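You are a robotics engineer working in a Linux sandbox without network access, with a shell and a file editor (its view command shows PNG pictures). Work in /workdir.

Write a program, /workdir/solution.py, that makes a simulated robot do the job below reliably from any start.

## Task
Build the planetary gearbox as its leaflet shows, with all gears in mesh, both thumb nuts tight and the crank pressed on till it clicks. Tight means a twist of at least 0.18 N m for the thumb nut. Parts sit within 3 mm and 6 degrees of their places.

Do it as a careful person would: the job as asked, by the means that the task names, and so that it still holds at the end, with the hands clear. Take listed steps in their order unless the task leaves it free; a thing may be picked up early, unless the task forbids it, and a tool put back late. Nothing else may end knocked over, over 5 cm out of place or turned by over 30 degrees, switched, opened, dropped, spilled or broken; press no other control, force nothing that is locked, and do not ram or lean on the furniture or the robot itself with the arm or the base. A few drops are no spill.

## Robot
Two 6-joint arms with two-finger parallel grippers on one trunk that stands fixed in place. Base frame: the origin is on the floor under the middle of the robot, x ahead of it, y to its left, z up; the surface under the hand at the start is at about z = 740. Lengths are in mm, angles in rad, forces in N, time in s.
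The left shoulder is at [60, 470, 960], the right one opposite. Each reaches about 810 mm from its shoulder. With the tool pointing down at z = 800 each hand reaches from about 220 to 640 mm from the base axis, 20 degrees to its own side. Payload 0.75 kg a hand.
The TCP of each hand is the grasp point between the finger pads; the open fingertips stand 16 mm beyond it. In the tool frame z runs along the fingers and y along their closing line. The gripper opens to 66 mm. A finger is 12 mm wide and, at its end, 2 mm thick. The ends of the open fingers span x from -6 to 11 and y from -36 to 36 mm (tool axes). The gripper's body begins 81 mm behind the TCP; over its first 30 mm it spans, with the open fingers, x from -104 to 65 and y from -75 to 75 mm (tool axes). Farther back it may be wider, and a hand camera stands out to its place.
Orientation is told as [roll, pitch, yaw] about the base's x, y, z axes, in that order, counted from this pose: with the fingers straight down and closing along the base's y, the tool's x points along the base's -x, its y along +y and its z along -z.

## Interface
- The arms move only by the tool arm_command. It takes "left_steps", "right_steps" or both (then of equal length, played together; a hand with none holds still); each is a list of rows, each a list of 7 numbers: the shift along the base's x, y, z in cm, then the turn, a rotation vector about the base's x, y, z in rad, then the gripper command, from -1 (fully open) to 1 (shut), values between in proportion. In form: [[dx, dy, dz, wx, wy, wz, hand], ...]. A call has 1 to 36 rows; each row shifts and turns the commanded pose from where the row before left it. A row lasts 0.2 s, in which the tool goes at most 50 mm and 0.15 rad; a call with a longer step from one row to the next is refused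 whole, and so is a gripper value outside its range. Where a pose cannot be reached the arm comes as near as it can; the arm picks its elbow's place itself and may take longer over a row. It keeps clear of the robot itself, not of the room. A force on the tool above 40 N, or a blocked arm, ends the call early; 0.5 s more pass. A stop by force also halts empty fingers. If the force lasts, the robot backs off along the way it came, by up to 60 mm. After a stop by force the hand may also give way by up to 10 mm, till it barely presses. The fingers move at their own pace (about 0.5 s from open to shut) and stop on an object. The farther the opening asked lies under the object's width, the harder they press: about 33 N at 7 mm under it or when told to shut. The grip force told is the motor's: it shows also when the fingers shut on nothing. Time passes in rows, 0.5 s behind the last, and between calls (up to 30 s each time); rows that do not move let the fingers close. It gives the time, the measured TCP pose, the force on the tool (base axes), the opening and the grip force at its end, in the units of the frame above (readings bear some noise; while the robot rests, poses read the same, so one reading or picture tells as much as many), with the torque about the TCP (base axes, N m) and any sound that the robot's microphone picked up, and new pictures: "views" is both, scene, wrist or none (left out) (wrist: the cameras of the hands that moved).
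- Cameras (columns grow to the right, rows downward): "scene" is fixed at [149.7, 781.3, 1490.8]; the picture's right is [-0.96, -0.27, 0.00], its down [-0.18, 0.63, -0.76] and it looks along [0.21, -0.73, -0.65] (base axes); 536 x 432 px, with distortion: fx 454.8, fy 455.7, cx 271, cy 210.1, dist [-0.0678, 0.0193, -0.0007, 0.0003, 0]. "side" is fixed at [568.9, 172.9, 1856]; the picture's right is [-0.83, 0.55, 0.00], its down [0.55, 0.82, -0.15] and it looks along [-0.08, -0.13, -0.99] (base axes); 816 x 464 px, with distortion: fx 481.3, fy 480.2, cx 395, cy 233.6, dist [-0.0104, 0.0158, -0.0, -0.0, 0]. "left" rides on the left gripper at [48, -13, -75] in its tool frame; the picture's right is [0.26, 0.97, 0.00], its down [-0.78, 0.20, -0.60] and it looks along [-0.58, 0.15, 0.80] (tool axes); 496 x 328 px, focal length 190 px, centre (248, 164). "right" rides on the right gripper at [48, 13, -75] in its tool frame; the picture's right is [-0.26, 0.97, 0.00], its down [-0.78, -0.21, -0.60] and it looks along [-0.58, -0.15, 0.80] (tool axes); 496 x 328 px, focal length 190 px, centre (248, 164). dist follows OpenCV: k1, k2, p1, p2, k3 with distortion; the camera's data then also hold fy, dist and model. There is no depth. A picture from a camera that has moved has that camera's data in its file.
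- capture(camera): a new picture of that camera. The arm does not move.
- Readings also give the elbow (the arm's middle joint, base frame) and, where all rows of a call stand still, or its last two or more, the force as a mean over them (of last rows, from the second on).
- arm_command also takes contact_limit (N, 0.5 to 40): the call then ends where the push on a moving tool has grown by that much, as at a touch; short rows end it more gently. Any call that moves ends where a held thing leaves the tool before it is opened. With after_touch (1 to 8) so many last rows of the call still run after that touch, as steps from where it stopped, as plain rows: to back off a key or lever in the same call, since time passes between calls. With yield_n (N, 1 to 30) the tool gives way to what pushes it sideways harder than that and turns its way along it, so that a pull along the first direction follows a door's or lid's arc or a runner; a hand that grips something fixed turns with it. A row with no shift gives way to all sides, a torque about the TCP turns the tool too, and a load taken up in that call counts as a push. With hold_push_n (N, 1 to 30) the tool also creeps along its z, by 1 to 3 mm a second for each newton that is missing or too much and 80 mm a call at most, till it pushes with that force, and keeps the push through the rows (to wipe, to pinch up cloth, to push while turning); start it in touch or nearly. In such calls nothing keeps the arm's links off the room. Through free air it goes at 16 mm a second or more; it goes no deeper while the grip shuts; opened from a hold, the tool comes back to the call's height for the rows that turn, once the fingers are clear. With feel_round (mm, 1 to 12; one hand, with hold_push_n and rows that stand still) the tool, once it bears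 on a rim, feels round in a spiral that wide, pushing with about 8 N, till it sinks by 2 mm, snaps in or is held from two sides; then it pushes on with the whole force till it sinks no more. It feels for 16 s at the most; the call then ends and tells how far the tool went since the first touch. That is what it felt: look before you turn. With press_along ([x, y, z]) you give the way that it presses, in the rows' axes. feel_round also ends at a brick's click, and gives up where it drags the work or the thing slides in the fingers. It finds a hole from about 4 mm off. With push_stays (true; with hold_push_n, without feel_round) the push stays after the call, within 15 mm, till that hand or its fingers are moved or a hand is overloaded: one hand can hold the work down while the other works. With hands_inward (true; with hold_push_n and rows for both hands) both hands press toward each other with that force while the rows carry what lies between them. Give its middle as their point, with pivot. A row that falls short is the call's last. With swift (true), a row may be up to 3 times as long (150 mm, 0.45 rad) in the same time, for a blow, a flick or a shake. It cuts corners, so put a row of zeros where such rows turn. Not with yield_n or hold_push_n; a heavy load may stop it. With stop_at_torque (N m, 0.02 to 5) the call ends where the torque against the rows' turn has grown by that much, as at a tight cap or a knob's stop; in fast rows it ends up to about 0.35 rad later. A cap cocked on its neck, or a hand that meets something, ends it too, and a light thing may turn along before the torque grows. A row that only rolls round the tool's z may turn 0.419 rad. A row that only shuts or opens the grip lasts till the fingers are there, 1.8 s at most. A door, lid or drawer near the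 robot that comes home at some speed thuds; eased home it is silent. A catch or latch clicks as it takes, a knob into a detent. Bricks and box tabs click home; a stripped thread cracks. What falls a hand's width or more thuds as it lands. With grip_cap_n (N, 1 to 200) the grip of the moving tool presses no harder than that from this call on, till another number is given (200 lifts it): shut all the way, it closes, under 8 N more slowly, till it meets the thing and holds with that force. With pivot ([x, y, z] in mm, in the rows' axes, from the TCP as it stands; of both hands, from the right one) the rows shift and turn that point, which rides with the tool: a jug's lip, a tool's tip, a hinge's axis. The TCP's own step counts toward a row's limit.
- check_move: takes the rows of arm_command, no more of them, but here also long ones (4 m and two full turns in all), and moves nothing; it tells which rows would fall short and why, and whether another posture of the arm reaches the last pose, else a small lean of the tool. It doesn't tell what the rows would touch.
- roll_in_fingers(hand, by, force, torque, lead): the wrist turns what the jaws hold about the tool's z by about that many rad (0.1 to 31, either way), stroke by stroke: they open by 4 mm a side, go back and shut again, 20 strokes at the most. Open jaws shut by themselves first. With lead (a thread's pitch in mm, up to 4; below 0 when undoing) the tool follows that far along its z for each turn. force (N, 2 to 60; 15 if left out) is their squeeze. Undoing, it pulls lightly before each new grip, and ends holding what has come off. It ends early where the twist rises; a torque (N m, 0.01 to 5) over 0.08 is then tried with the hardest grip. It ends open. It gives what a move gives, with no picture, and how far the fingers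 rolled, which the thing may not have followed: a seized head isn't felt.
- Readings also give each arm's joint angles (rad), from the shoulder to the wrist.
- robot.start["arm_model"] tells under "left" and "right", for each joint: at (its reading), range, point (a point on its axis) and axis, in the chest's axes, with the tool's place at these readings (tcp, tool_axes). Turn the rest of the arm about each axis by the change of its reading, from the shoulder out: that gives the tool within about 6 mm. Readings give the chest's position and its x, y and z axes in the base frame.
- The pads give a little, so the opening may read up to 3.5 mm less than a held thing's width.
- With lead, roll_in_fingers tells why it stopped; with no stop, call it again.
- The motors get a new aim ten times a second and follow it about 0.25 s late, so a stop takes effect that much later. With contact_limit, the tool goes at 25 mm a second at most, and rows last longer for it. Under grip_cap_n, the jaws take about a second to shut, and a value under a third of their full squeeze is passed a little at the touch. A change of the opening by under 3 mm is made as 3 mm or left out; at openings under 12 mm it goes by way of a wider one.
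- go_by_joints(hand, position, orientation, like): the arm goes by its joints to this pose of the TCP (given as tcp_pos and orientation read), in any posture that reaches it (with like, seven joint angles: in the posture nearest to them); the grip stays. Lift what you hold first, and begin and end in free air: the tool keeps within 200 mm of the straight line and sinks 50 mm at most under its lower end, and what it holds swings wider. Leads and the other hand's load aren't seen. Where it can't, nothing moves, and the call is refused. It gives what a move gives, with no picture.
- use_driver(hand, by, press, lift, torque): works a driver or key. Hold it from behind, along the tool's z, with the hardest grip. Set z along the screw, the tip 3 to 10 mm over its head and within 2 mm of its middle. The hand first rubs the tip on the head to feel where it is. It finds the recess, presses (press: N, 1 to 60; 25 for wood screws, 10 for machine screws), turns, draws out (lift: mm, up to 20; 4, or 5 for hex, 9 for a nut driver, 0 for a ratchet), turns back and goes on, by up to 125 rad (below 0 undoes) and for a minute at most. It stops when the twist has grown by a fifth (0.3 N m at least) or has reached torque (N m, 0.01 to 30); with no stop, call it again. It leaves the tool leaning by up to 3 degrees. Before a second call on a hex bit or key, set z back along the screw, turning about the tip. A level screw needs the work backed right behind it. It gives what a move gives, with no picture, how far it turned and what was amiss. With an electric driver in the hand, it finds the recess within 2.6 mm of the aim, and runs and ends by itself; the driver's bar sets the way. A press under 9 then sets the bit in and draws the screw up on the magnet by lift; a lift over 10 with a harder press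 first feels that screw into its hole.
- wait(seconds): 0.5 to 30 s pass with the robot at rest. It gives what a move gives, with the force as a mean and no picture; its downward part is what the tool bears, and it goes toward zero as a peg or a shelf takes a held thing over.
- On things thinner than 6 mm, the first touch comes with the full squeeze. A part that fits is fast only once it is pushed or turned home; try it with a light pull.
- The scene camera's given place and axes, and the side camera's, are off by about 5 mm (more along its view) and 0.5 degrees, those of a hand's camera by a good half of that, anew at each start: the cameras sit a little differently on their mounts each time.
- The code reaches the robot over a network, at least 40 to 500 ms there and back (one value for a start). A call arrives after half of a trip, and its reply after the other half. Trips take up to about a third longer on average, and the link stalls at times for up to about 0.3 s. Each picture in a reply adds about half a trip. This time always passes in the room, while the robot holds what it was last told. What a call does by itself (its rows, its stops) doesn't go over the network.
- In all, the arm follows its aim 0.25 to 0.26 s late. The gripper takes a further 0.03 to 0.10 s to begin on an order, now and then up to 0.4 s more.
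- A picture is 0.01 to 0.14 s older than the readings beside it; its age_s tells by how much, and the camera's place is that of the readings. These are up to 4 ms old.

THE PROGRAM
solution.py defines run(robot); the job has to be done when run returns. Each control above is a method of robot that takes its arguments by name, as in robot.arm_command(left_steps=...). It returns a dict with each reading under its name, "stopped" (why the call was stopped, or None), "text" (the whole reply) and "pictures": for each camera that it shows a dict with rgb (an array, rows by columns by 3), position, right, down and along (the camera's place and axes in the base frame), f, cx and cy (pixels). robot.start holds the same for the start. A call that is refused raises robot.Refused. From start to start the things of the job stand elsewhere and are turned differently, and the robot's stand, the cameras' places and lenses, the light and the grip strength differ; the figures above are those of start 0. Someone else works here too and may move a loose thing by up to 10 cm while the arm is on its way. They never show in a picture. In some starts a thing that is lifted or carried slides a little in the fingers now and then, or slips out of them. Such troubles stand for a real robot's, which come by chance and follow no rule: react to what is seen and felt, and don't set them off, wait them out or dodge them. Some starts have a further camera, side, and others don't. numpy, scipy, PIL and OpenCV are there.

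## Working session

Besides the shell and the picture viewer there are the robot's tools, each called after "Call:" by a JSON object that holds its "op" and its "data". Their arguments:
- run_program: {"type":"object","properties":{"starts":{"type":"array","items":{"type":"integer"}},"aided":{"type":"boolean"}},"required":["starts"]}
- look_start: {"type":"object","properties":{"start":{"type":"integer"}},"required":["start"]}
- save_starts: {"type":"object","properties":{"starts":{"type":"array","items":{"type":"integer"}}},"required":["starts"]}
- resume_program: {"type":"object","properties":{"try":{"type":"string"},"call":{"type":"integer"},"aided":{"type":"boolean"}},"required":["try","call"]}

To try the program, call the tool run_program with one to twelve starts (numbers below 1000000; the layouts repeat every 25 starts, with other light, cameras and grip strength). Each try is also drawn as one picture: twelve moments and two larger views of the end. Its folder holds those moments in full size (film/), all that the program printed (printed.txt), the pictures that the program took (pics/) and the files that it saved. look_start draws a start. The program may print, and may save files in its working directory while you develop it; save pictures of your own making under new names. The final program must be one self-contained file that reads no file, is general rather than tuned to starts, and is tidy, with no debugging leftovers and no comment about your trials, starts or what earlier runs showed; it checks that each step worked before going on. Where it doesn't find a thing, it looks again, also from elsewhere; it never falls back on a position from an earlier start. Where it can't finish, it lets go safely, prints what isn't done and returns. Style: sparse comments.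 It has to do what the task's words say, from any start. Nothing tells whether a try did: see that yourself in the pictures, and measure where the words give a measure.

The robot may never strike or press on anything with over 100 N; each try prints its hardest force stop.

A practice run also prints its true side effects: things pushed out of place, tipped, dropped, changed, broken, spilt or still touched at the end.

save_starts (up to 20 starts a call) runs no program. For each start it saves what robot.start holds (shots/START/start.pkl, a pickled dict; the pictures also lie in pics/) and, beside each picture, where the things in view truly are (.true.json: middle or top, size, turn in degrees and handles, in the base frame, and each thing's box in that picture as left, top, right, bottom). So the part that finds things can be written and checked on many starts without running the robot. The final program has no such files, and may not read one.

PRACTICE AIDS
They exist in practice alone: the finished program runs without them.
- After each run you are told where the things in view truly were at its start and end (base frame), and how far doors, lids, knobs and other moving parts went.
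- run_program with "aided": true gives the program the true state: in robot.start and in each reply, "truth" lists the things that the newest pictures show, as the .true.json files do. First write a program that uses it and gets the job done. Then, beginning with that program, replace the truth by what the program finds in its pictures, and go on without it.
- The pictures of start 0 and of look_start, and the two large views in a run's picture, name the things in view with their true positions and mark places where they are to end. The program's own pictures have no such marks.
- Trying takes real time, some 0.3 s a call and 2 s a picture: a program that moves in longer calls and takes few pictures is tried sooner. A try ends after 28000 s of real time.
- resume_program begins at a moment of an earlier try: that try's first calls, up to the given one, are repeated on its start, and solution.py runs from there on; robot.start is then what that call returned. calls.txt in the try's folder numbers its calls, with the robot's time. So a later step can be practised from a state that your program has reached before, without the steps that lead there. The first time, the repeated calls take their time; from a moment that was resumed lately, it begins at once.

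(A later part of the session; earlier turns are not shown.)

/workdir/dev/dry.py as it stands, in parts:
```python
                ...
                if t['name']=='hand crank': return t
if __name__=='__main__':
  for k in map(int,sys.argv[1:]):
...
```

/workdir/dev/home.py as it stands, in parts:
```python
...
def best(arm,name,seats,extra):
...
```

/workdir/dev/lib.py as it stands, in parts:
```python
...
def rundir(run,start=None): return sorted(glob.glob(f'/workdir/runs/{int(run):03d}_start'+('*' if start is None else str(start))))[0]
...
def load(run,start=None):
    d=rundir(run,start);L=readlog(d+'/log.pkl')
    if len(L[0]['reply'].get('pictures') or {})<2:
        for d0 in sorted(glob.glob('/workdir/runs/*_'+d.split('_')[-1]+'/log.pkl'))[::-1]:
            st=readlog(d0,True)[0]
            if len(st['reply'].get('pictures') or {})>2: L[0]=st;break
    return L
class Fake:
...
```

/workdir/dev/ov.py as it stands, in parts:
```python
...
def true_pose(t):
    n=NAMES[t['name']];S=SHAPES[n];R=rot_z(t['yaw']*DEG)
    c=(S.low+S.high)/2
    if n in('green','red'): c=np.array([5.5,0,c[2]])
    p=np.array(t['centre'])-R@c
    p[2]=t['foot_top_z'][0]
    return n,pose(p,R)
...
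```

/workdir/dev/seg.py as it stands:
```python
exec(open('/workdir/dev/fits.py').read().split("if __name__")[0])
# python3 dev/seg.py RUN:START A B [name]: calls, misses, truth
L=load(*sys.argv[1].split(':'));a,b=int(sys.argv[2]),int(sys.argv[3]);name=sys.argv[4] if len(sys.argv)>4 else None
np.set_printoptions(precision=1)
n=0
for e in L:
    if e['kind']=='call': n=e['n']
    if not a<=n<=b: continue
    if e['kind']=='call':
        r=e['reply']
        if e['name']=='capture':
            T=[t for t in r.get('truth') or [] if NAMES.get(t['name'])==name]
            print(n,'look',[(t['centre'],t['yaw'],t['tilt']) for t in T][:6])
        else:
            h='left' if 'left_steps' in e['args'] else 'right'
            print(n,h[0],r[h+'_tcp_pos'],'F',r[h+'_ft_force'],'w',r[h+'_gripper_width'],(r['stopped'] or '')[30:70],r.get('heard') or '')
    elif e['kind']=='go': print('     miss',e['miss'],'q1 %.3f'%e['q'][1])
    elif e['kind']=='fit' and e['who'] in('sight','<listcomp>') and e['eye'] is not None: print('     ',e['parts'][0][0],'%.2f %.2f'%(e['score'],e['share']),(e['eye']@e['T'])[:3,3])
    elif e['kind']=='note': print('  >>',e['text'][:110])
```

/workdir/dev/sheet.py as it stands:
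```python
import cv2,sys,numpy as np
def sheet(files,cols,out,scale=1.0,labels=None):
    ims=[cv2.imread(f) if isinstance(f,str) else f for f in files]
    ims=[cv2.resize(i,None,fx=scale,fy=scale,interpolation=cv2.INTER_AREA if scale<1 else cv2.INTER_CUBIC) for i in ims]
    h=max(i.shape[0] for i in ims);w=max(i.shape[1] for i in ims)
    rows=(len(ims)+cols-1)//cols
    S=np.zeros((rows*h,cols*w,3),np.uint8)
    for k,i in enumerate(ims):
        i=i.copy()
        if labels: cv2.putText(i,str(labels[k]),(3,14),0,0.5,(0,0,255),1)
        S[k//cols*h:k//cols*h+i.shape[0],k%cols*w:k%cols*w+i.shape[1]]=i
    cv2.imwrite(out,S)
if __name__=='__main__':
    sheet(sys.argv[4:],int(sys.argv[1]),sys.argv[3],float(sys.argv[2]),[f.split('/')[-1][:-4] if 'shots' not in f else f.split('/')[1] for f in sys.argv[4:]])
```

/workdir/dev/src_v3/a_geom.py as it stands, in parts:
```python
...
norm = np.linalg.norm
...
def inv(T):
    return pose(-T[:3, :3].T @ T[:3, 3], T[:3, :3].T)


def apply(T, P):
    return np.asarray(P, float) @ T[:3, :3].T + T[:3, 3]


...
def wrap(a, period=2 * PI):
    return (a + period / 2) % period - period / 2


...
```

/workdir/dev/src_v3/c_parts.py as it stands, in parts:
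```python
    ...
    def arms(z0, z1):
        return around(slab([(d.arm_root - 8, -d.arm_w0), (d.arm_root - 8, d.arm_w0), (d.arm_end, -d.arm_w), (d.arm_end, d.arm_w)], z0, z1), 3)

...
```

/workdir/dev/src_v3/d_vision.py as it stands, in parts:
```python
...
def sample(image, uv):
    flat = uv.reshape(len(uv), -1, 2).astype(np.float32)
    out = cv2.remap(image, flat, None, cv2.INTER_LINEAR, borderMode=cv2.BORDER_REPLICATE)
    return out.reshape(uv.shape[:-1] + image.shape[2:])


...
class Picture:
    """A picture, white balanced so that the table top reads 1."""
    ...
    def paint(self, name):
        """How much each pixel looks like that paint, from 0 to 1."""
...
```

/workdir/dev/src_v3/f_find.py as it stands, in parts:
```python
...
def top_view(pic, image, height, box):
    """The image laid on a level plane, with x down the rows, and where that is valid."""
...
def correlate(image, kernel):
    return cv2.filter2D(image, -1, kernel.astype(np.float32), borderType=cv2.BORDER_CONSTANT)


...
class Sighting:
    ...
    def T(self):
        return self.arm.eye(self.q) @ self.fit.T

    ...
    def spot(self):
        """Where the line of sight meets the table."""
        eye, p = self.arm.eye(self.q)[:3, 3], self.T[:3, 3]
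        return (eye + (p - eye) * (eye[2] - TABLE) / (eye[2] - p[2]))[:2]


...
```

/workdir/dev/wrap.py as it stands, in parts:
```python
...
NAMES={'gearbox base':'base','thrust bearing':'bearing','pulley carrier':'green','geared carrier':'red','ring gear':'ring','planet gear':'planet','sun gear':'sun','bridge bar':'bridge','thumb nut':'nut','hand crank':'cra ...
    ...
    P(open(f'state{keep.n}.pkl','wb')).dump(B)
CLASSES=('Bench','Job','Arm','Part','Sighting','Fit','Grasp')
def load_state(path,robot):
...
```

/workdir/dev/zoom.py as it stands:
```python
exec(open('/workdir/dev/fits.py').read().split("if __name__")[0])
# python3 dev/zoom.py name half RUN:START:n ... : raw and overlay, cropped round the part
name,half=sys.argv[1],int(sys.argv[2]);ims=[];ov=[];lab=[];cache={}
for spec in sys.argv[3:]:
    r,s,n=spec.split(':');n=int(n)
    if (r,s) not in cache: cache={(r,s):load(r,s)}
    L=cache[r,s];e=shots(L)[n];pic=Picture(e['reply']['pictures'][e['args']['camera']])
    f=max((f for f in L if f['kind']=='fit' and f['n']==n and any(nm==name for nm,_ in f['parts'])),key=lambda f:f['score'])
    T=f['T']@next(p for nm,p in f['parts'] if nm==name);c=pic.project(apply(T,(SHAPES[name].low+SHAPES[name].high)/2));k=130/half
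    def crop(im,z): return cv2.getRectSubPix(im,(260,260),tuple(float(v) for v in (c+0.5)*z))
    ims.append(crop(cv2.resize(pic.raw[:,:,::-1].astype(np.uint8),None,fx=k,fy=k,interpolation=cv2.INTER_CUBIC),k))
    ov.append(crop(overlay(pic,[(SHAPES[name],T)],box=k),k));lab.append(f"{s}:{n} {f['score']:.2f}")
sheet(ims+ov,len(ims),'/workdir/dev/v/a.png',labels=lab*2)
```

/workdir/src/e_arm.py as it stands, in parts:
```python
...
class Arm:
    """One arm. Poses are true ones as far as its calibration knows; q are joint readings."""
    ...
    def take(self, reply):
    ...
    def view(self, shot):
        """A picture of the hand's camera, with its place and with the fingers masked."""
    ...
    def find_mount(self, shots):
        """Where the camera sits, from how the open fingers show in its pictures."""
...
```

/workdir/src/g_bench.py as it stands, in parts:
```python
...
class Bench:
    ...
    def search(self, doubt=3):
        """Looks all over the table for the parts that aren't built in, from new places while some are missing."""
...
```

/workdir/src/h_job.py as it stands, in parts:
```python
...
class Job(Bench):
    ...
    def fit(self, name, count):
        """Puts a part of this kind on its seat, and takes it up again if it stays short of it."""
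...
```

```bash
cd /workdir; tail -n +2 /tmp/mem.log | awk 'NR%4==0'; grep -A40 'STEP 15' runs/032_start4/notes.txt | cut -c1-130; cat > dev/walk.py <<'EOF'
exec(open('/workdir/dev/lib.py').read())
for rs in sys.argv[1:]:
    L=load(*rs.split(':'));out=[];last=None
    for e in L:
        if e['kind']=='note' and 'STEP' in e['text']: out.append('|'+e['text'].split()[2])
        if e['kind']=='call' and e['name']=='capture':
            b=[t for t in e['reply'].get('truth') or [] if t['name']=='gearbox base']
            if b:
                v=np.array([*b[0]['centre'],b[0]['yaw']])
                if last is None or np.abs(v-last).max()>2: out.append(f"{e['n']}:%d,%d,%d"%(v[0],v[1],v[3])+(f" t{b[0]['tilt']}" if b[0]['tilt'] else ''));last=v
    print(rs,' '.join(o for k,o in enumerate(out) if not(o[0]=='|' and (k+1==len(out) or out[k+1][0]=='|'))))
EOF
python3 dev/walk.py 32:4 32:5 32:7 32:8 32:9
```

```text
22:04:34 1638 0.58 304 302 299 294 294 25 18
22:12:34 1647 0.39 305 303 299 295 294 25 18
22:20:34 1654 0.17 306 303 299 296 295 25 18
22:28:35 354 0.01 25 13 4 4 3 2 2
[673] STEP 15 the nut
[686] pick nut left lean 0 at [464.3 315.7 740. ] w 23.1 cost 1.0
[703] lower nut short -0.7 miss [-1.  -0.3] F [1.2 0.4 2.5]
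[703] inserted nut [ 1.1 -0.2  5.3]
[707] stands nut 3.7 [399.0, 34.0, 832.0] yaw 65.0 tilt 0 z [825.0, 839.0]
[707] STEP 16 tightening a nut
[830] tighten 0.19 drag 0.07
[851] tighten 0.13 drag 0.07
[873] tighten 0.21 drag 0.07
[904] tighten 0.24 drag 0.07
[918] tighten 0.27 drag 0.07
[921] STEP 17 the nut
[931] pick nut left lean 0 at [547.7 360.4 739.9] w 23.2 cost 1.1
[954] lower nut short -4.0 miss [ 1.4 -0.4] F [-1.   0.4  1. ]
[954] inserted nut [-1.3  0.8  2. ]
[958] stands nut 4.5 [273.0, 13.0, 830.0] yaw 3.0 tilt 1 z [822.0, 837.0]
[958] STEP 18 tightening a nut
[1085] tighten 0.27 drag 0.07
[1088] STEP 19 the crank
[1103] pick crank right lean 29 at [ 392.4 -270.6  752.2] w 52.2 cost 4.1
[1109] lower crank short -0.6 miss [1.3 1.3] F [-7.5 -5.2  7. ]
[1112] put [ 393.  -245.   743.7]
[1126] pick crank right lean 0 at [ 396.4 -245.2  739.6] w 22.9 cost 1.2
[1146] lower crank short -0.3 miss [-0.4  0.5] F [1.3 1.4 9.2]
[1146] inserted crank [ 0.4 -0.5  0.7]
[1150] stands crank 0.5 None
[1150] STEP 20 pressing the crank on
[1166] lower None short 0.9 miss [ 0.4 -0.1] F [-2.6  2.8  5.9]
[1171] heard snap [-1.2 -0.4 21.8]
32:4 |0 3:521,-18,-78 |1 108:343,3,-150 |16 739:343,6,-151 812:344,18,-152 878:344,18,-155 909:336,26,-166 |18 977:333,28,-168 t1 1022:330,29,-171 t1 1052:327,29,-172 t1 1066:324,31,-175 t1
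32:5 |0 3:456,69,-88 |1 111:348,-1,-130 |16 716:351,-3,-128 804:354,-2,-130 |17 834:352,2,-132 |18 942:349,-1,-132 986:345,-6,-132 1015:341,-10,-133
32:7 |0 3:473,19,-84 |1 92:349,1,-130 |16 664:352,3,-130 707:350,6,-128 751:350,10,-128 |18 873:347,9,-129 888:344,4,-130 933:343,1,-129
32:8 |0 3:536,84,-167 |1 181:349,8,-160 |9 499:344,1,-157 |12 654:345,-4,-158 |16 855:346,-1,-157 |18 986:343,-3,-158
32:9 |0 3:491,-20,-93 |1 87:349,2,-139 |16 704:349,4,-142 |18 908:349,1,-142 937:348,-3,-141 964:345,-7,-140
```

View /workdir/runs/032_start4/film.png

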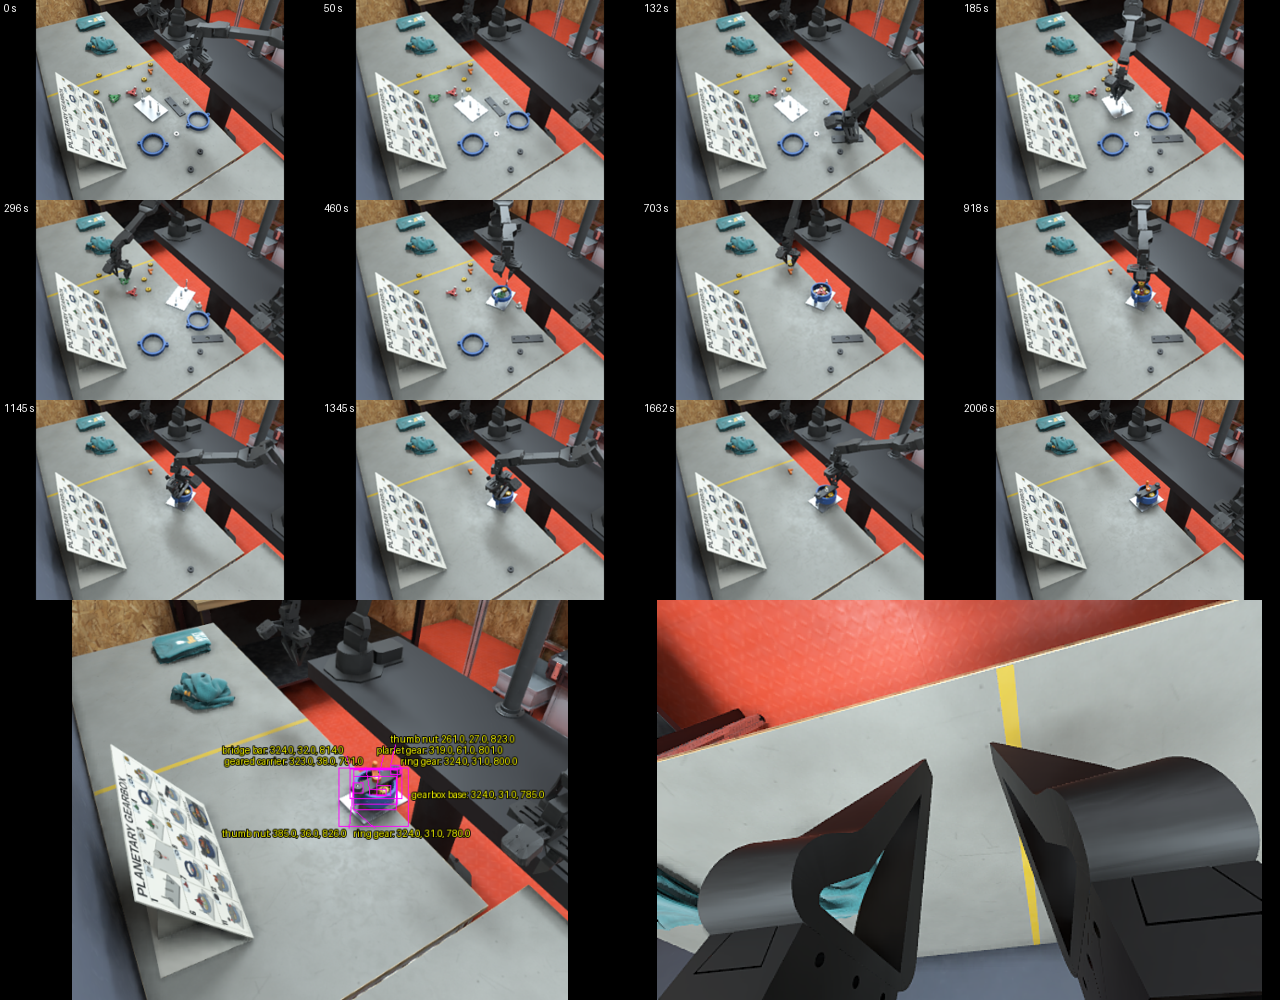

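```bash
cd /workdir; cat > dev/tw.py <<'EOF'
exec(open('/workdir/dev/lib.py').read())
for rs in sys.argv[1:]:
    L=load(*rs.split(':'));on=False;out=[];arms={h:Arm(Fake(L[0]['reply']),h) for h in('left','right')};q0=None
    for e in L:
        if e['kind']=='note' and 'STEP' in e['text']:
            on='tightening' in e['text']
            if out: print(rs,' '.join(out[-110:]));out=[]
        if on and e['kind']=='call' and e['name']=='arm_command':
            h='left' if 'left_steps' in e['args'] else 'right';a=arms[h];q0=a.q[5];a.take(e['reply']);rows=e['args'][h+'_steps']
            if 'stop_at_torque' in e['args']:
                if e['reply']['stopped']: out.append('\n  STOP@%.2f:%d'%(a.side*a.q[5],100*a.twist))
            elif len(rows)==3 and abs(norm(rows[0][3:6])-0.03)<1e-4: out.append('%d'%(100*a.twist))
        if on and e['kind']=='note' and 'tighten ' in e['text']: out.append('=%s/'%e['text'].split()[2])
EOF
python3 dev/tw.py 32:4 32:5 32:7 32:8 32:9; python3 dev/seg.py 32:6 49 53 bridge | cut -c1-150
```

```text
32:4 
  STOP@1.32:-26 15 15 16 9 8 5 8 17 19 26 11 =0.19/ 17 19 13 20 19 13 15 20 7 =0.13/ 19 27 25 26 21 20 24 15 17 15 =0.21/ 28 21 24 27 30 26 26 24 27 21 30 23 23 27 28 27 21 19 17 =0.24/ 24 33 =0.27/
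32:4 
  STOP@1.21:-22 16 17 17 21 22 21 20 21 23 26 28 33 =0.27/
32:5 
  STOP@2.02:-22 4 18 12 11 17 12 14 16 24 24 21 26 24 28 24 25 32 21 32 20 =0.27/
32:5 
  STOP@0.89:-24 16 19 20 19 28 25 22 29 28 32 32 34 =0.29/
32:7 
  STOP@1.97:-25 3 -3 12 18 23 18 23 16 23 25 24 22 27 26 26 22 27 22 33 =0.29/
32:7 
  STOP@-1.74:-18 20 20 24 23 23 24 28 28 30 27 28 31 6 =0.25/
32:8 
  STOP@1.50:-22 19 17 22 24 24 24 20 29 27 27 32 33 30 33 =0.27/
32:8 
  STOP@0.87:-30 23 32 25 29 29 28 30 32 35 =0.28/
32:9 
  STOP@1.32:-11 10 10 16 19 21 17 20 22 18 20 21 28 25 30 16 =0.26/
32:9 
  STOP@1.38:-11 15 14 8 1 =0.09/ 
  STOP@-2.48:-26 25 26 26 26 21 23 15 24 13 =0.19/ 23 27 25 33 28 30 37 =0.31/
49 look [([299.0, 74.0, 744.0], 61.0, 0)]
  >> [49] search 17 []
  >> [49] crank [(2, array([ 505.6, -151. ]), -20)] leaflet [ 719.7 -272.5  740. ] [704.3 167.3 740. ]
  >> [49] STEP 1 placing the base
50 r [293.8, -453.0, 936.5] F [3.6, 0.1, -0.3] w 65.9  
     miss [-0.3 -0.5 -0.8] q1 -0.307
51 l [302.7, 79.8, 800.4] F [0.0, -0.7, 1.6] w 65.9  
     miss [ 1.1 -0.7 -1.6] q1 0.610
52 look [([299.0, 74.0, 744.0], 61.0, 0)]
      bridge 0.31 0.78 [308.   73.9 740.3]
  >> [52] TROUBLE the bridge isn't where it was
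53 l [252.6, 435.8, 928.9] F [2.2, -0.4, -0.5] w 65.9  
     miss [-0.2 -0.3 -1.5] q1 -0.415
```

```bash
cd /workdir; python3 dev/fits.py 32:6 m 52 114; head -12 runs/032_start6/notes.txt | cut -c1-150
```

```text
[0] STEP 0 finding the parts
[49] search 17 []
[49] crank [(2, array([ 505.6, -151. ]), -20)] leaflet [ 719.7 -272.5  740. ] [704.3 167.3 740. ]
[49] STEP 1 placing the base
[52] TROUBLE the bridge isn't where it was
[93] search 17 []
[102] pick planet right lean 0 at [331.5 -44.3 740.8] w 32.1 cost 1.1
[107] lower planet short 1.0 miss [0.3 0.8] F [-3.  -2.9 12.5]
[110] put [ 348. -200.  740.]
[114] TROUBLE the bridge isn't where it was
[155] search 17 []
[158] TROUBLE the bridge isn't where it was
```

View /workdir/dev/v/a.png

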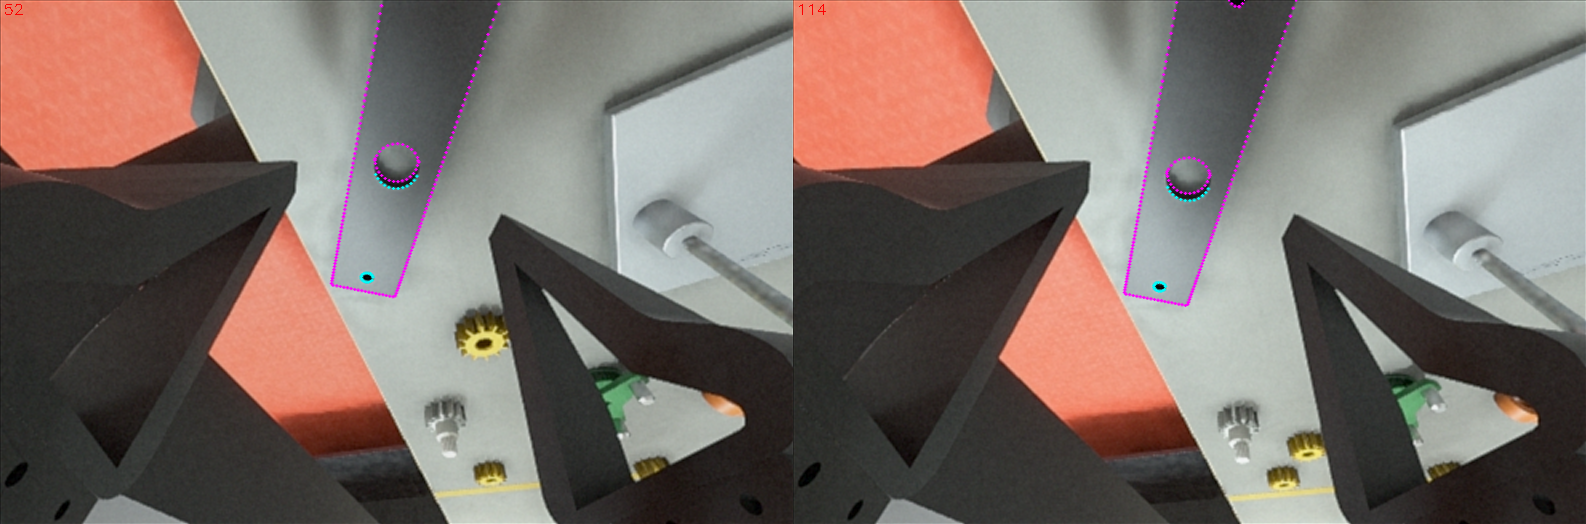

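```bash
cd /workdir; cat > /tmp/x.py <<'EOF'
exec(open('/workdir/dev/lib.py').read())
SC={}
for rs in ['32:4','32:5','32:7','32:8','32:9','31:1','31:2','31:3']:
    L=load(*rs.split(':'));on=False;out=[];best={};stud=None
    for e in L:
        if e['kind']=='note' and 'STEP' in e['text']:
            on='tightening' in e['text']
            if out and rs[:2]=='32': print(rs,' '.join(out[-12:]))
            out=[];stud=None;last=None
        if e['kind']=='call' and e['name']=='capture' and (on or out):
            t=e['reply'].get('truth') or [];b=[x for x in t if x['name']=='gearbox base'];h=e['args']['camera'];eye=np.array(e['reply']['pictures'][h]['position'])
            N=[x for x in t if x['name']=='thumb nut' and x['centre'][2]>800]
            if b and N:
                x=max(N,key=lambda x:x['centre'][2]) if stud is None else min(N,key=lambda x:norm(np.array(x['centre'][:2])-stud));stud=np.array(x['centre'][:2]);y=x['yaw']-b[0]['yaw']
                if last is not None: out.append('%d'%((last-y)%360))
                last=y
        if on and e['kind']=='note' and 'tighten ' in e['text']: out.append('=%s'%e['text'].split()[2])
        if e['kind']=='fit' and e['who']=='<listcomp>' and e['spread'][0]==20 and e['spread'][2]<2.5:
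            k=(e['parts'][0][0],e['n']);best[k]=max(best.get(k,0),e['score'])
    for (nm,n),s in best.items(): SC.setdefault(nm,[]).append((round(s,2),rs+':'+str(n)))
for nm,v in SC.items(): v.sort();print(nm,len(v),'med',v[len(v)//2][0],v[:4])
EOF
python3 /tmp/x.py
```

```text
32:4 323 328 243 =0.19 4 =0.13 2 =0.21 4 =0.24 9 =0.27
32:4 0 329 325 316 315 320 323 232 =0.27
32:5 0 323 324 325 330 323 324 265 =0.27
32:5 0 327 332 321 324 325 332 321 201 =0.29
32:7 0 323 318 317 327 327 331 267 =0.29
32:7 0 321 317 319 255 323 319 317 49 =0.25
32:8 0 322 325 326 330 320 320 244 =0.27
32:8 0 325 328 329 322 325 329 216 =0.28
32:9 0 326 329 322 316 324 325 244 =0.26
32:9 327 328 329 321 325 327 247 =0.09 9 =0.19 4 =0.31
```

```bash
cd /workdir; cat > dev/edge.py <<'EOF'
exec(open('/workdir/dev/lib.py').read())
src=open('/workdir/dev/wrap.py').read();exec(src[src.index('CLASSES='):])
def survey_pics(rs):
    d=rundir(*rs.split(':'));n0=min(int(f.split('state')[-1][:-4]) for f in glob.glob(d+'/state*.pkl'));B=load_state(f'{d}/state{n0}.pkl',None);pics=[];f=open(d+'/log.pkl','rb');pickle.load(f)
    while True:
        e=pickle.load(f)
        if e['kind']!='call': continue
        if e['name']=='arm_command':
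            for a in B.arms: a.take(e['reply'])
        else:
            a=[a for a in B.arms if a.name==e['args']['camera']][0];pics.append(a.view(e['reply']['pictures'][a.name]));pics[-1].truth=e['reply'].get('truth')
        if e['n']>=n0: return B,pics[2:]
if __name__=='__main__':
  ims=[]
  for rs in sys.argv[1:]:
    B,pics=survey_pics(rs);box=np.array([[150.,-500],[400,500]])
    V=[top_view(p,np.dstack([p.rgb,p.paint('table')]),0,box) for p in pics];seen=sum(v for _,v in V)
    M=sum(i*v[...,None] for i,v in V)/np.maximum(seen,1)[...,None];t=M[...,3]
    step=correlate(t,np.r_[-np.ones(4),np.ones(4)][:,None]/4)*(cv2.erode((seen>0).astype(np.uint8),np.ones((9,1)))>0)
    print(rs,[150+2.5*int(step[:,j-15:j+15].mean(1).argmax()) for j in(80,140,200,260,320)])
    ims.append(np.clip(M[...,2::-1]*150,0,255).astype(np.uint8))
  sheet(ims,3,'/workdir/dev/v/a.png')
EOF
python3 dev/edge.py 32:4 32:5 32:6 32:7 32:8 32:9 31:1 31:2 31:3
sed -i "s/e\['who'\]=='<listcomp>'/e['who'] in('sight','<listcomp>')/; s/if out and rs\[:2\]=='32'/if 0/" /tmp/x.py; python3 /tmp/x.py
```

```text
32:4 [292.5, 295.0, 297.5, 297.5, 297.5]
32:5 [255.0, 247.5, 245.0, 242.5, 240.0]
32:6 [340.0, 250.0, 250.0, 250.0, 335.0]
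32:7 [247.5, 242.5, 242.5, 242.5, 242.5]
32:8 [242.5, 242.5, 242.5, 245.0, 242.5]
32:9 [240.0, 242.5, 245.0, 245.0, 247.5]
31:1 [237.5, 240.0, 240.0, 240.0, 240.0]
31:2 [247.5, 245.0, 245.0, 242.5, 245.0]
31:3 [245.0, 247.5, 247.5, 245.0, 255.0]
bridge 56 med 0.56 [(0.11, '31:3:783'), (0.27, '31:3:779'), (0.33, '32:8:110'), (0.45, '32:5:55')]
sun 33 med 0.63 [(0.18, '32:9:525'), (0.26, '31:3:694'), (0.38, '31:2:87'), (0.55, '32:4:74')]
base 32 med 0.73 [(0.62, '32:8:167'), (0.64, '32:8:165'), (0.67, '32:8:163'), (0.68, '32:4:108')]
bearing 40 med 0.69 [(0.63, '31:3:110'), (0.64, '32:9:92'), (0.65, '31:2:141'), (0.65, '32:5:116')]
green 37 med 0.62 [(0.03, '31:1:156'), (0.55, '32:9:135'), (0.57, '32:9:132'), (0.58, '31:2:203')]
ring 48 med 0.68 [(0.6, '31:3:229'), (0.61, '31:3:500'), (0.62, '32:5:400'), (0.63, '32:8:466')]
planet 213 med 0.65 [(0.0, '31:3:302'), (0.54, '32:4:252'), (0.54, '32:4:497'), (0.54, '32:4:509')]
red 41 med 0.62 [(0.0, '32:8:51'), (0.56, '32:9:328'), (0.57, '31:2:353'), (0.59, '32:7:329')]
nut 64 med 0.45 [(0.28, '31:3:824'), (0.28, '32:7:803'), (0.29, '31:3:988'), (0.29, '32:4:685')]
crank 54 med 0.74 [(0.65, '32:5:1044'), (0.66, '32:8:1058'), (0.66, '32:8:1081'), (0.68, '32:9:1055')]
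```

View /workdir/dev/v/a.png

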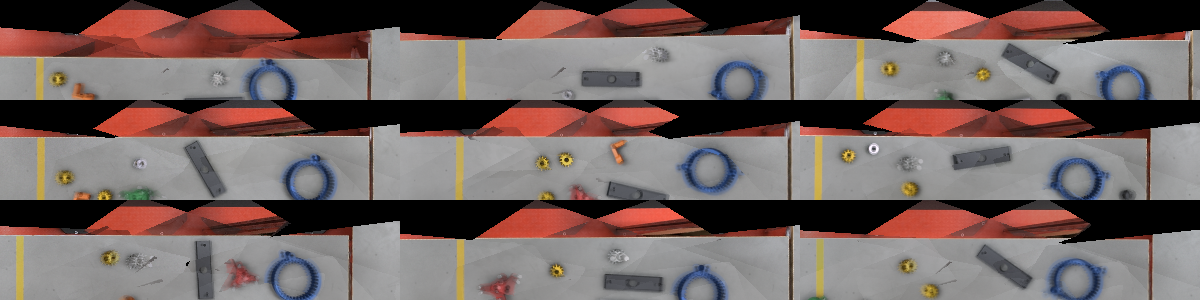

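```bash
cd /workdir; cat dev/layouts.py; cat > /tmp/x.py <<'EOF'
exec(open('/workdir/dev/lib.py').read())
out=[]
for s in range(40):
    st=pickle.load(open(f'/workdir/shots/{s}/start.pkl','rb'));sh=st['pictures']['scene'];p=Picture(sh)
    x,y=np.meshgrid(np.arange(150,400,2.5),np.arange(100,380,5),indexing='ij');P=np.dstack([x,y,x*0+740])
    uv,_=cv2.projectPoints(apply(inv(p.read),P).reshape(-1,3),np.zeros(3),np.zeros(3),np.array([[sh['f'],0,sh['cx']],[0,sh.get('fy',sh['f']),sh['cy']],[0,0,1.]]),np.array(sh.get('dist',[0.]*5)))
    t=sample(p.paint('table'),uv.reshape(*x.shape,2)).mean(1);k=np.convolve(t,np.r_[np.ones(8),-np.ones(8)],'same')[8:-8].argmax()+8
    x,y=np.meshgrid(np.arange(420,640,5),np.arange(300,600,2.5),indexing='ij');P=np.dstack([x,y,x*0+740])
    uv,_=cv2.projectPoints(apply(inv(p.read),P).reshape(-1,3),np.zeros(3),np.zeros(3),np.array([[sh['f'],0,sh['cx']],[0,sh.get('fy',sh['f']),sh['cy']],[0,0,1.]]),np.array(sh.get('dist',[0.]*5)))
    t=sample(p.paint('table'),uv.reshape(*x.shape,2)).mean(0)
    out.append(f"{s}:{150+2.5*k:.0f}/{300+2.5*t.argmin():.0f}")
print(' '.join(out))
EOF
python3 /tmp/x.py
```

```text
def layout(s):
    T={}
    for s2 in (s,s+25):
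        got={}
        for f in glob.glob(f'/workdir/shots/{s2}/pics/*.true.json'):
            for t in json.load(open(f))['things']:
                if t['name'] in NAMES: got[(t['name'],tuple(t['centre']))]=t
        if len(got)>len(T): T=got
    return [(NAMES[t['name']],true_pose(t)[1] if t['tilt']<10 else flat_pose(*t['centre'][:2])) for t in T.values()]
0:190/515 1:245/508 2:248/482 3:228/562 4:280/420 5:232/478 6:232/485 7:245/420 8:198/478 9:242/370 10:242/325 11:248/475 12:262/312 13:202/425 14:240/375 15:232/480 16:365/565 17:252/465 18:245/395 19:240/420 20:190/510 21:240/435 22:292/325 23:202/485 24:290/418 25:205/528 26:245/372 27:245/482 28:242/405 29:298/410 30:255/472 31:255/488 32:240/422 33:240/472 34:248/378 35:242/332 36:242/462 37:295/535 38:208/420 39:232/378
```

```bash
cd /workdir; python3 dev/zoom.py nut 32 32:4:675 32:4:685 32:7:803 32:5:668 31:3:988 2>&1 | tail -1; grep -n "pick nut" runs/032_start{4,5,7}/notes.txt | cut -c1-70; grep -B1 -A2 -E "^\[(87|694|110|779|783|525)\]" runs/031_start{2,3}/notes.txt runs/032_start{8,9}/notes.txt | cut -c6-120 | head -20; python3 dev/seg.py 32:4 673 686 nut | grep -E "nut|look" | cut -c1-100
```

```text
runs/032_start4/notes.txt:90:[686] pick nut left lean 0 at [464.3 315.
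runs/032_start4/notes.txt:101:[931] pick nut left lean 0 at [547.7 360
runs/032_start5/notes.txt:98:[676] pick nut left lean 0 at [527.1 444.
runs/032_start5/notes.txt:105:[845] pick nut left lean -22 at [590.   
runs/032_start5/notes.txt:108:[865] pick nut left lean 0 at [496.1 176
runs/032_start7/notes.txt:89:[622] pick nut left lean 0 at [631.6 303.
runs/032_start7/notes.txt:96:[788] pick nut left lean -22 at [649.1 20
runs/032_start7/notes.txt:99:[804] pick nut left lean 0 at [512.3 205.
032_start9/notes.txt-[74] pick base right lean -12 at [493.1 -26.4 741.4] w 9.5 cost 2.2
032_start9/notes.txt:[87] STEP 2 the bearing
032_start9/notes.txt-[100] pick bearing right lean 0 at [ 273.5 -321.   740. ] w 21.4 cost 1.3
032_start9/notes.txt-[102] slid bearing [-1.4 -0.2 -3.6] [ 1.2 -0.3  0.2]

032_start9/notes.txt-[523] STEP 13 the sun
032_start9/notes.txt:[525] TROUBLE the sun isn't where it was
032_start9/notes.txt-[567] search 17 []
032_start9/notes.txt-[574] pick sun right lean 0 at [ 308.5 -234.4  738.7] w 16.6 cost 1.1
673 look [([540.0, 363.0, 747.0], 58.0, 0), ([457.0, 319.0, 747.0], 94.0, 0)]
  >> [673] STEP 15 the nut
675 look [([540.0, 363.0, 747.0], 58.0, 0), ([457.0, 319.0, 747.0], 94.0, 0)]
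      nut 0.54 0.99 [464.3 315.7 740. ]
680 look [([540.0, 363.0, 747.0], 58.0, 0), ([457.0, 319.0, 747.0], 94.0, 0)]
      nut 0.42 0.99 [464.2 315.5 739.9]
685 look [([540.0, 363.0, 747.0], 58.0, 0), ([457.0, 319.0, 747.0], 94.0, 0)]
      nut 0.29 0.99 [464.4 315.8 740. ]
  >> [686] pick nut left lean 0 at [464.3 315.7 740. ] w 23.1 cost 1.0
```

```bash
cd /workdir; python3 dev/zoom.py nut 32 32:4:675 32:4:680 32:4:685 32:7:803 32:5:668; cp dev/v/a.png dev/v/b.png; python3 dev/zoom.py sun 40 32:9:525 31:3:694 31:2:87; python3 -c "
import cv2,numpy as np
a,b=cv2.imread('dev/v/a.png'),cv2.imread('dev/v/b.png');cv2.imwrite('dev/v/a.png',np.vstack([b,np.hstack([a[:260],a[260:,:520]])]))"; python3 dev/seg.py 32:9 523 526 sun | cut -c1-100;  python3 dev/seg.py 32:8 50 52 red | cut -c1-100; python3 dev/seg.py 31:3 777 784 bridge | grep -E "look|bri" | cut -c1-100
```

```text
523 look [([308.0, -230.0, 758.0], -5.0, 0)]
  >> [523] stands planet -1.6 [377.0, 11.0, 803.0] yaw 42.0 tilt 0 z [796.0, 810.0]
  >> [523] STEP 13 the sun
524 r [308.1, -209.0, 812.2] F [0.2, 1.8, 2.2] w 66.1  
     miss [-1.2 -2.2 -3.6] q1 0.308
525 look [([308.0, -230.0, 758.0], -5.0, 0)]
      sun 0.17 1.00 [ 309.2 -214.9  735.9]
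      sun 0.17 1.00 [ 310.  -213.7  735.7]
      sun 0.18 1.00 [ 311.4 -216.1  738.1]
  >> [525] TROUBLE the sun isn't where it was
526 r [302.1, -443.6, 937.8] F [-0.6, 0.7, -3.6] w 66.1  
     miss [-0.2  1.3 -0.5] q1 -0.303
50 r [400.6, -52.7, 817.5] F [-5.9, -5.3, 1.3] w 65.9  
     miss [-0.9 -0.6  0.3] q1 0.804
51 look [([307.0, -38.0, 756.0], -159.0, 0)]
      red 0.00 1.00 [394.8 -46.6 740. ]
  >> [51] TROUBLE the red isn't where it was
52 r [298.9, -440.4, 939.5] F [4.3, 1.1, -0.1] w 65.9  
     miss [0.9 0.7 0.5] q1 -0.309
779 look [([331.0, -364.0, 744.0], -105.0, 0)]
      bridge 0.27 0.81 [ 337.3 -363.8  739.2]
783 look [([331.0, -364.0, 744.0], -105.0, 0)]
      bridge 0.11 0.79 [ 338.7 -362.8  740.3]
  >> [784] pick bridge right lean 0 at [ 338.9 -366.1  746.4] w 34.8 cost 1.4
```

View /workdir/dev/v/a.png

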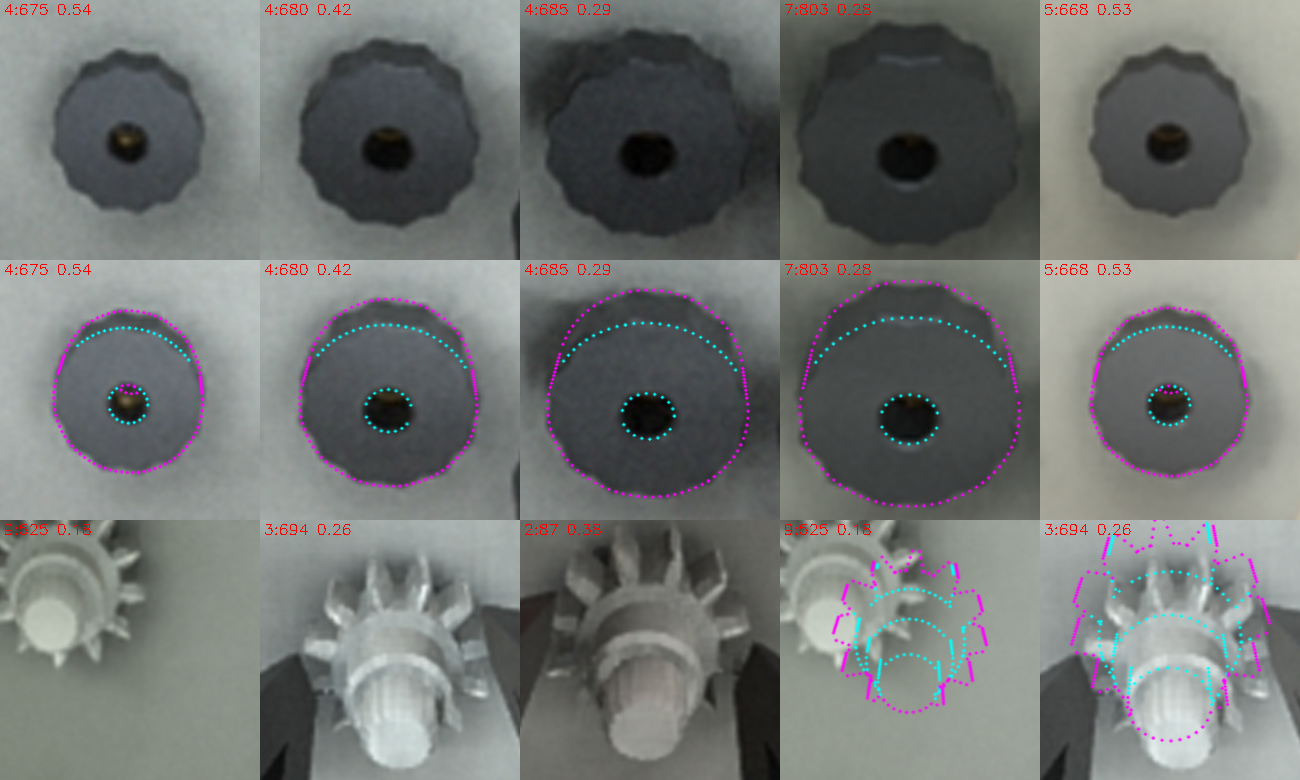

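```bash
cd /workdir; cat > dev/resurvey.py <<'EOF'
exec(open('/workdir/dev/lib.py').read())
def resurvey(rs):
    d=rundir(*rs.split(':'));n0=min(int(f.split('state')[-1][:-4]) for f in glob.glob(d+'/state*.pkl'));f=open(d+'/log.pkl','rb');st=pickle.load(f)['reply']
    J=Job(Fake(st));E=[];TR={}
    while True:
        e=pickle.load(f)
        if e['kind']!='call': continue
        E.append(e)
        for t in e['reply'].get('truth') or []:
            if t['name'] in NAMES: TR[t['name'],tuple(t['centre'])]=t
        if e['n']>=n0: break
    pics=[];first=set()
    for e in E:
        if e['name']=='arm_command':
            for a in J.arms: a.take(e['reply'])
        else:
            a=[a for a in J.arms if a.name==e['args']['camera']][0];sh=e['reply']['pictures'][a.name]
            if a.name not in first: first.add(a.name);a.find_mount([st['pictures'][a.name],sh])
            else: pics.append(a.view(sh))
    n=[0]
    def sweep(): n[0]+=1;return pics[20*n[0]-20:20*n[0]]
    J.sweep=sweep;J.pics=J.search(10)
    return J,[(NAMES[t['name']],true_pose(t)[1]) for t in TR.values() if t['tilt']<10]
def errors(J,TR):
    pairs=[(p,min((T for n,T in TR if n==p.name),key=lambda T:norm(T[:2,3]-p.T[:2,3]))) for p in J.parts if any(n==p.name for n,_ in TR)]
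    X=np.array([np.r_[p.T[:2,3],1] for p,_ in pairs]);Y=np.array([T[:2,3] for _,T in pairs]);w=np.ones(len(X))
    for _ in range(5): M=np.linalg.lstsq(X*w[:,None],Y*w[:,None],rcond=None)[0];r=norm(X@M-Y,axis=1);w=1/(1+r/2)
    return [(p.name,round(float(e),1),round(float(sum(s.weight for s in g)),2)) for (p,_),e in zip(pairs,r) for g in [J.groups[J.parts.index(p)]] if e>3.5 or sum(s.weight for s in g)<0.4]
if __name__=='__main__':
  for rs in sys.argv[1:]:
    t0=time.time();J,TR=resurvey(rs);print(rs,len(J.parts),errors(J,TR),'%.0fs'%(time.time()-t0),'edge' in dir(J) or ('find_edge' in globals() and find_edge(J.pics)),flush=True)
    if len(sys.argv)==2:
        for g in J.groups:
            if g[0].name=='sun': print([(s.spot.round(),round(s.fit.score,2),round(s.weight,2),round(s.T[2,3])) for s in g])
EOF
python3 dev/resurvey.py 32:9
```

```text
32:9 17 [('bridge', 0.7, 0.29), ('planet', 0.9, 0.23), ('sun', 20.0, 0.24)] 32s False
[(array([ 305., -223.]), 0.57, np.float64(0.12), 677), (array([ 311., -225.]), 0.55, np.float64(0.12), 680)]
```

```bash
cd /workdir; wc -l src/*.py; cat dev/mk.sh; cat dev/ed.py; ls runs | tail -20
```

```text
  108 src/a_geom.py
  135 src/b_shape.py
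   65 src/c_parts.py
  160 src/d_vision.py
  276 src/e_arm.py
  214 src/f_find.py
  366 src/g_bench.py
  393 src/h_job.py
 1717 total
#!/bin/bash
cd /workdir; cat src/[a-z]_*.py "$@" > solution.py; python3 -m py_compile solution.py && wc -l solution.py
def sub(p,*pairs):
    s=open(p).read()
    for a,b in pairs:
        assert s.count(a)==1,(p,a,s.count(a))
        s=s.replace(a,b)
    open(p,'w').write(s)
def between(p,a,b):
    s=open(p).read();i=s.index(a);return s[i:s.index(b,i)] if b else s[i:]
A,B,C,D,E,F,G,H=('/workdir/src/'+n+'.py' for n in 'a_geom b_shape c_parts d_vision e_arm f_find g_bench h_job'.split())
022_start13
023_start13
024_start13
025_start13
026_start13
027_start13
028_start13
029_start13
030_start1
030_start2
030_start3
031_start1
031_start2
031_start3
032_start4
032_start5
032_start6
032_start7
032_start8
032_start9
```

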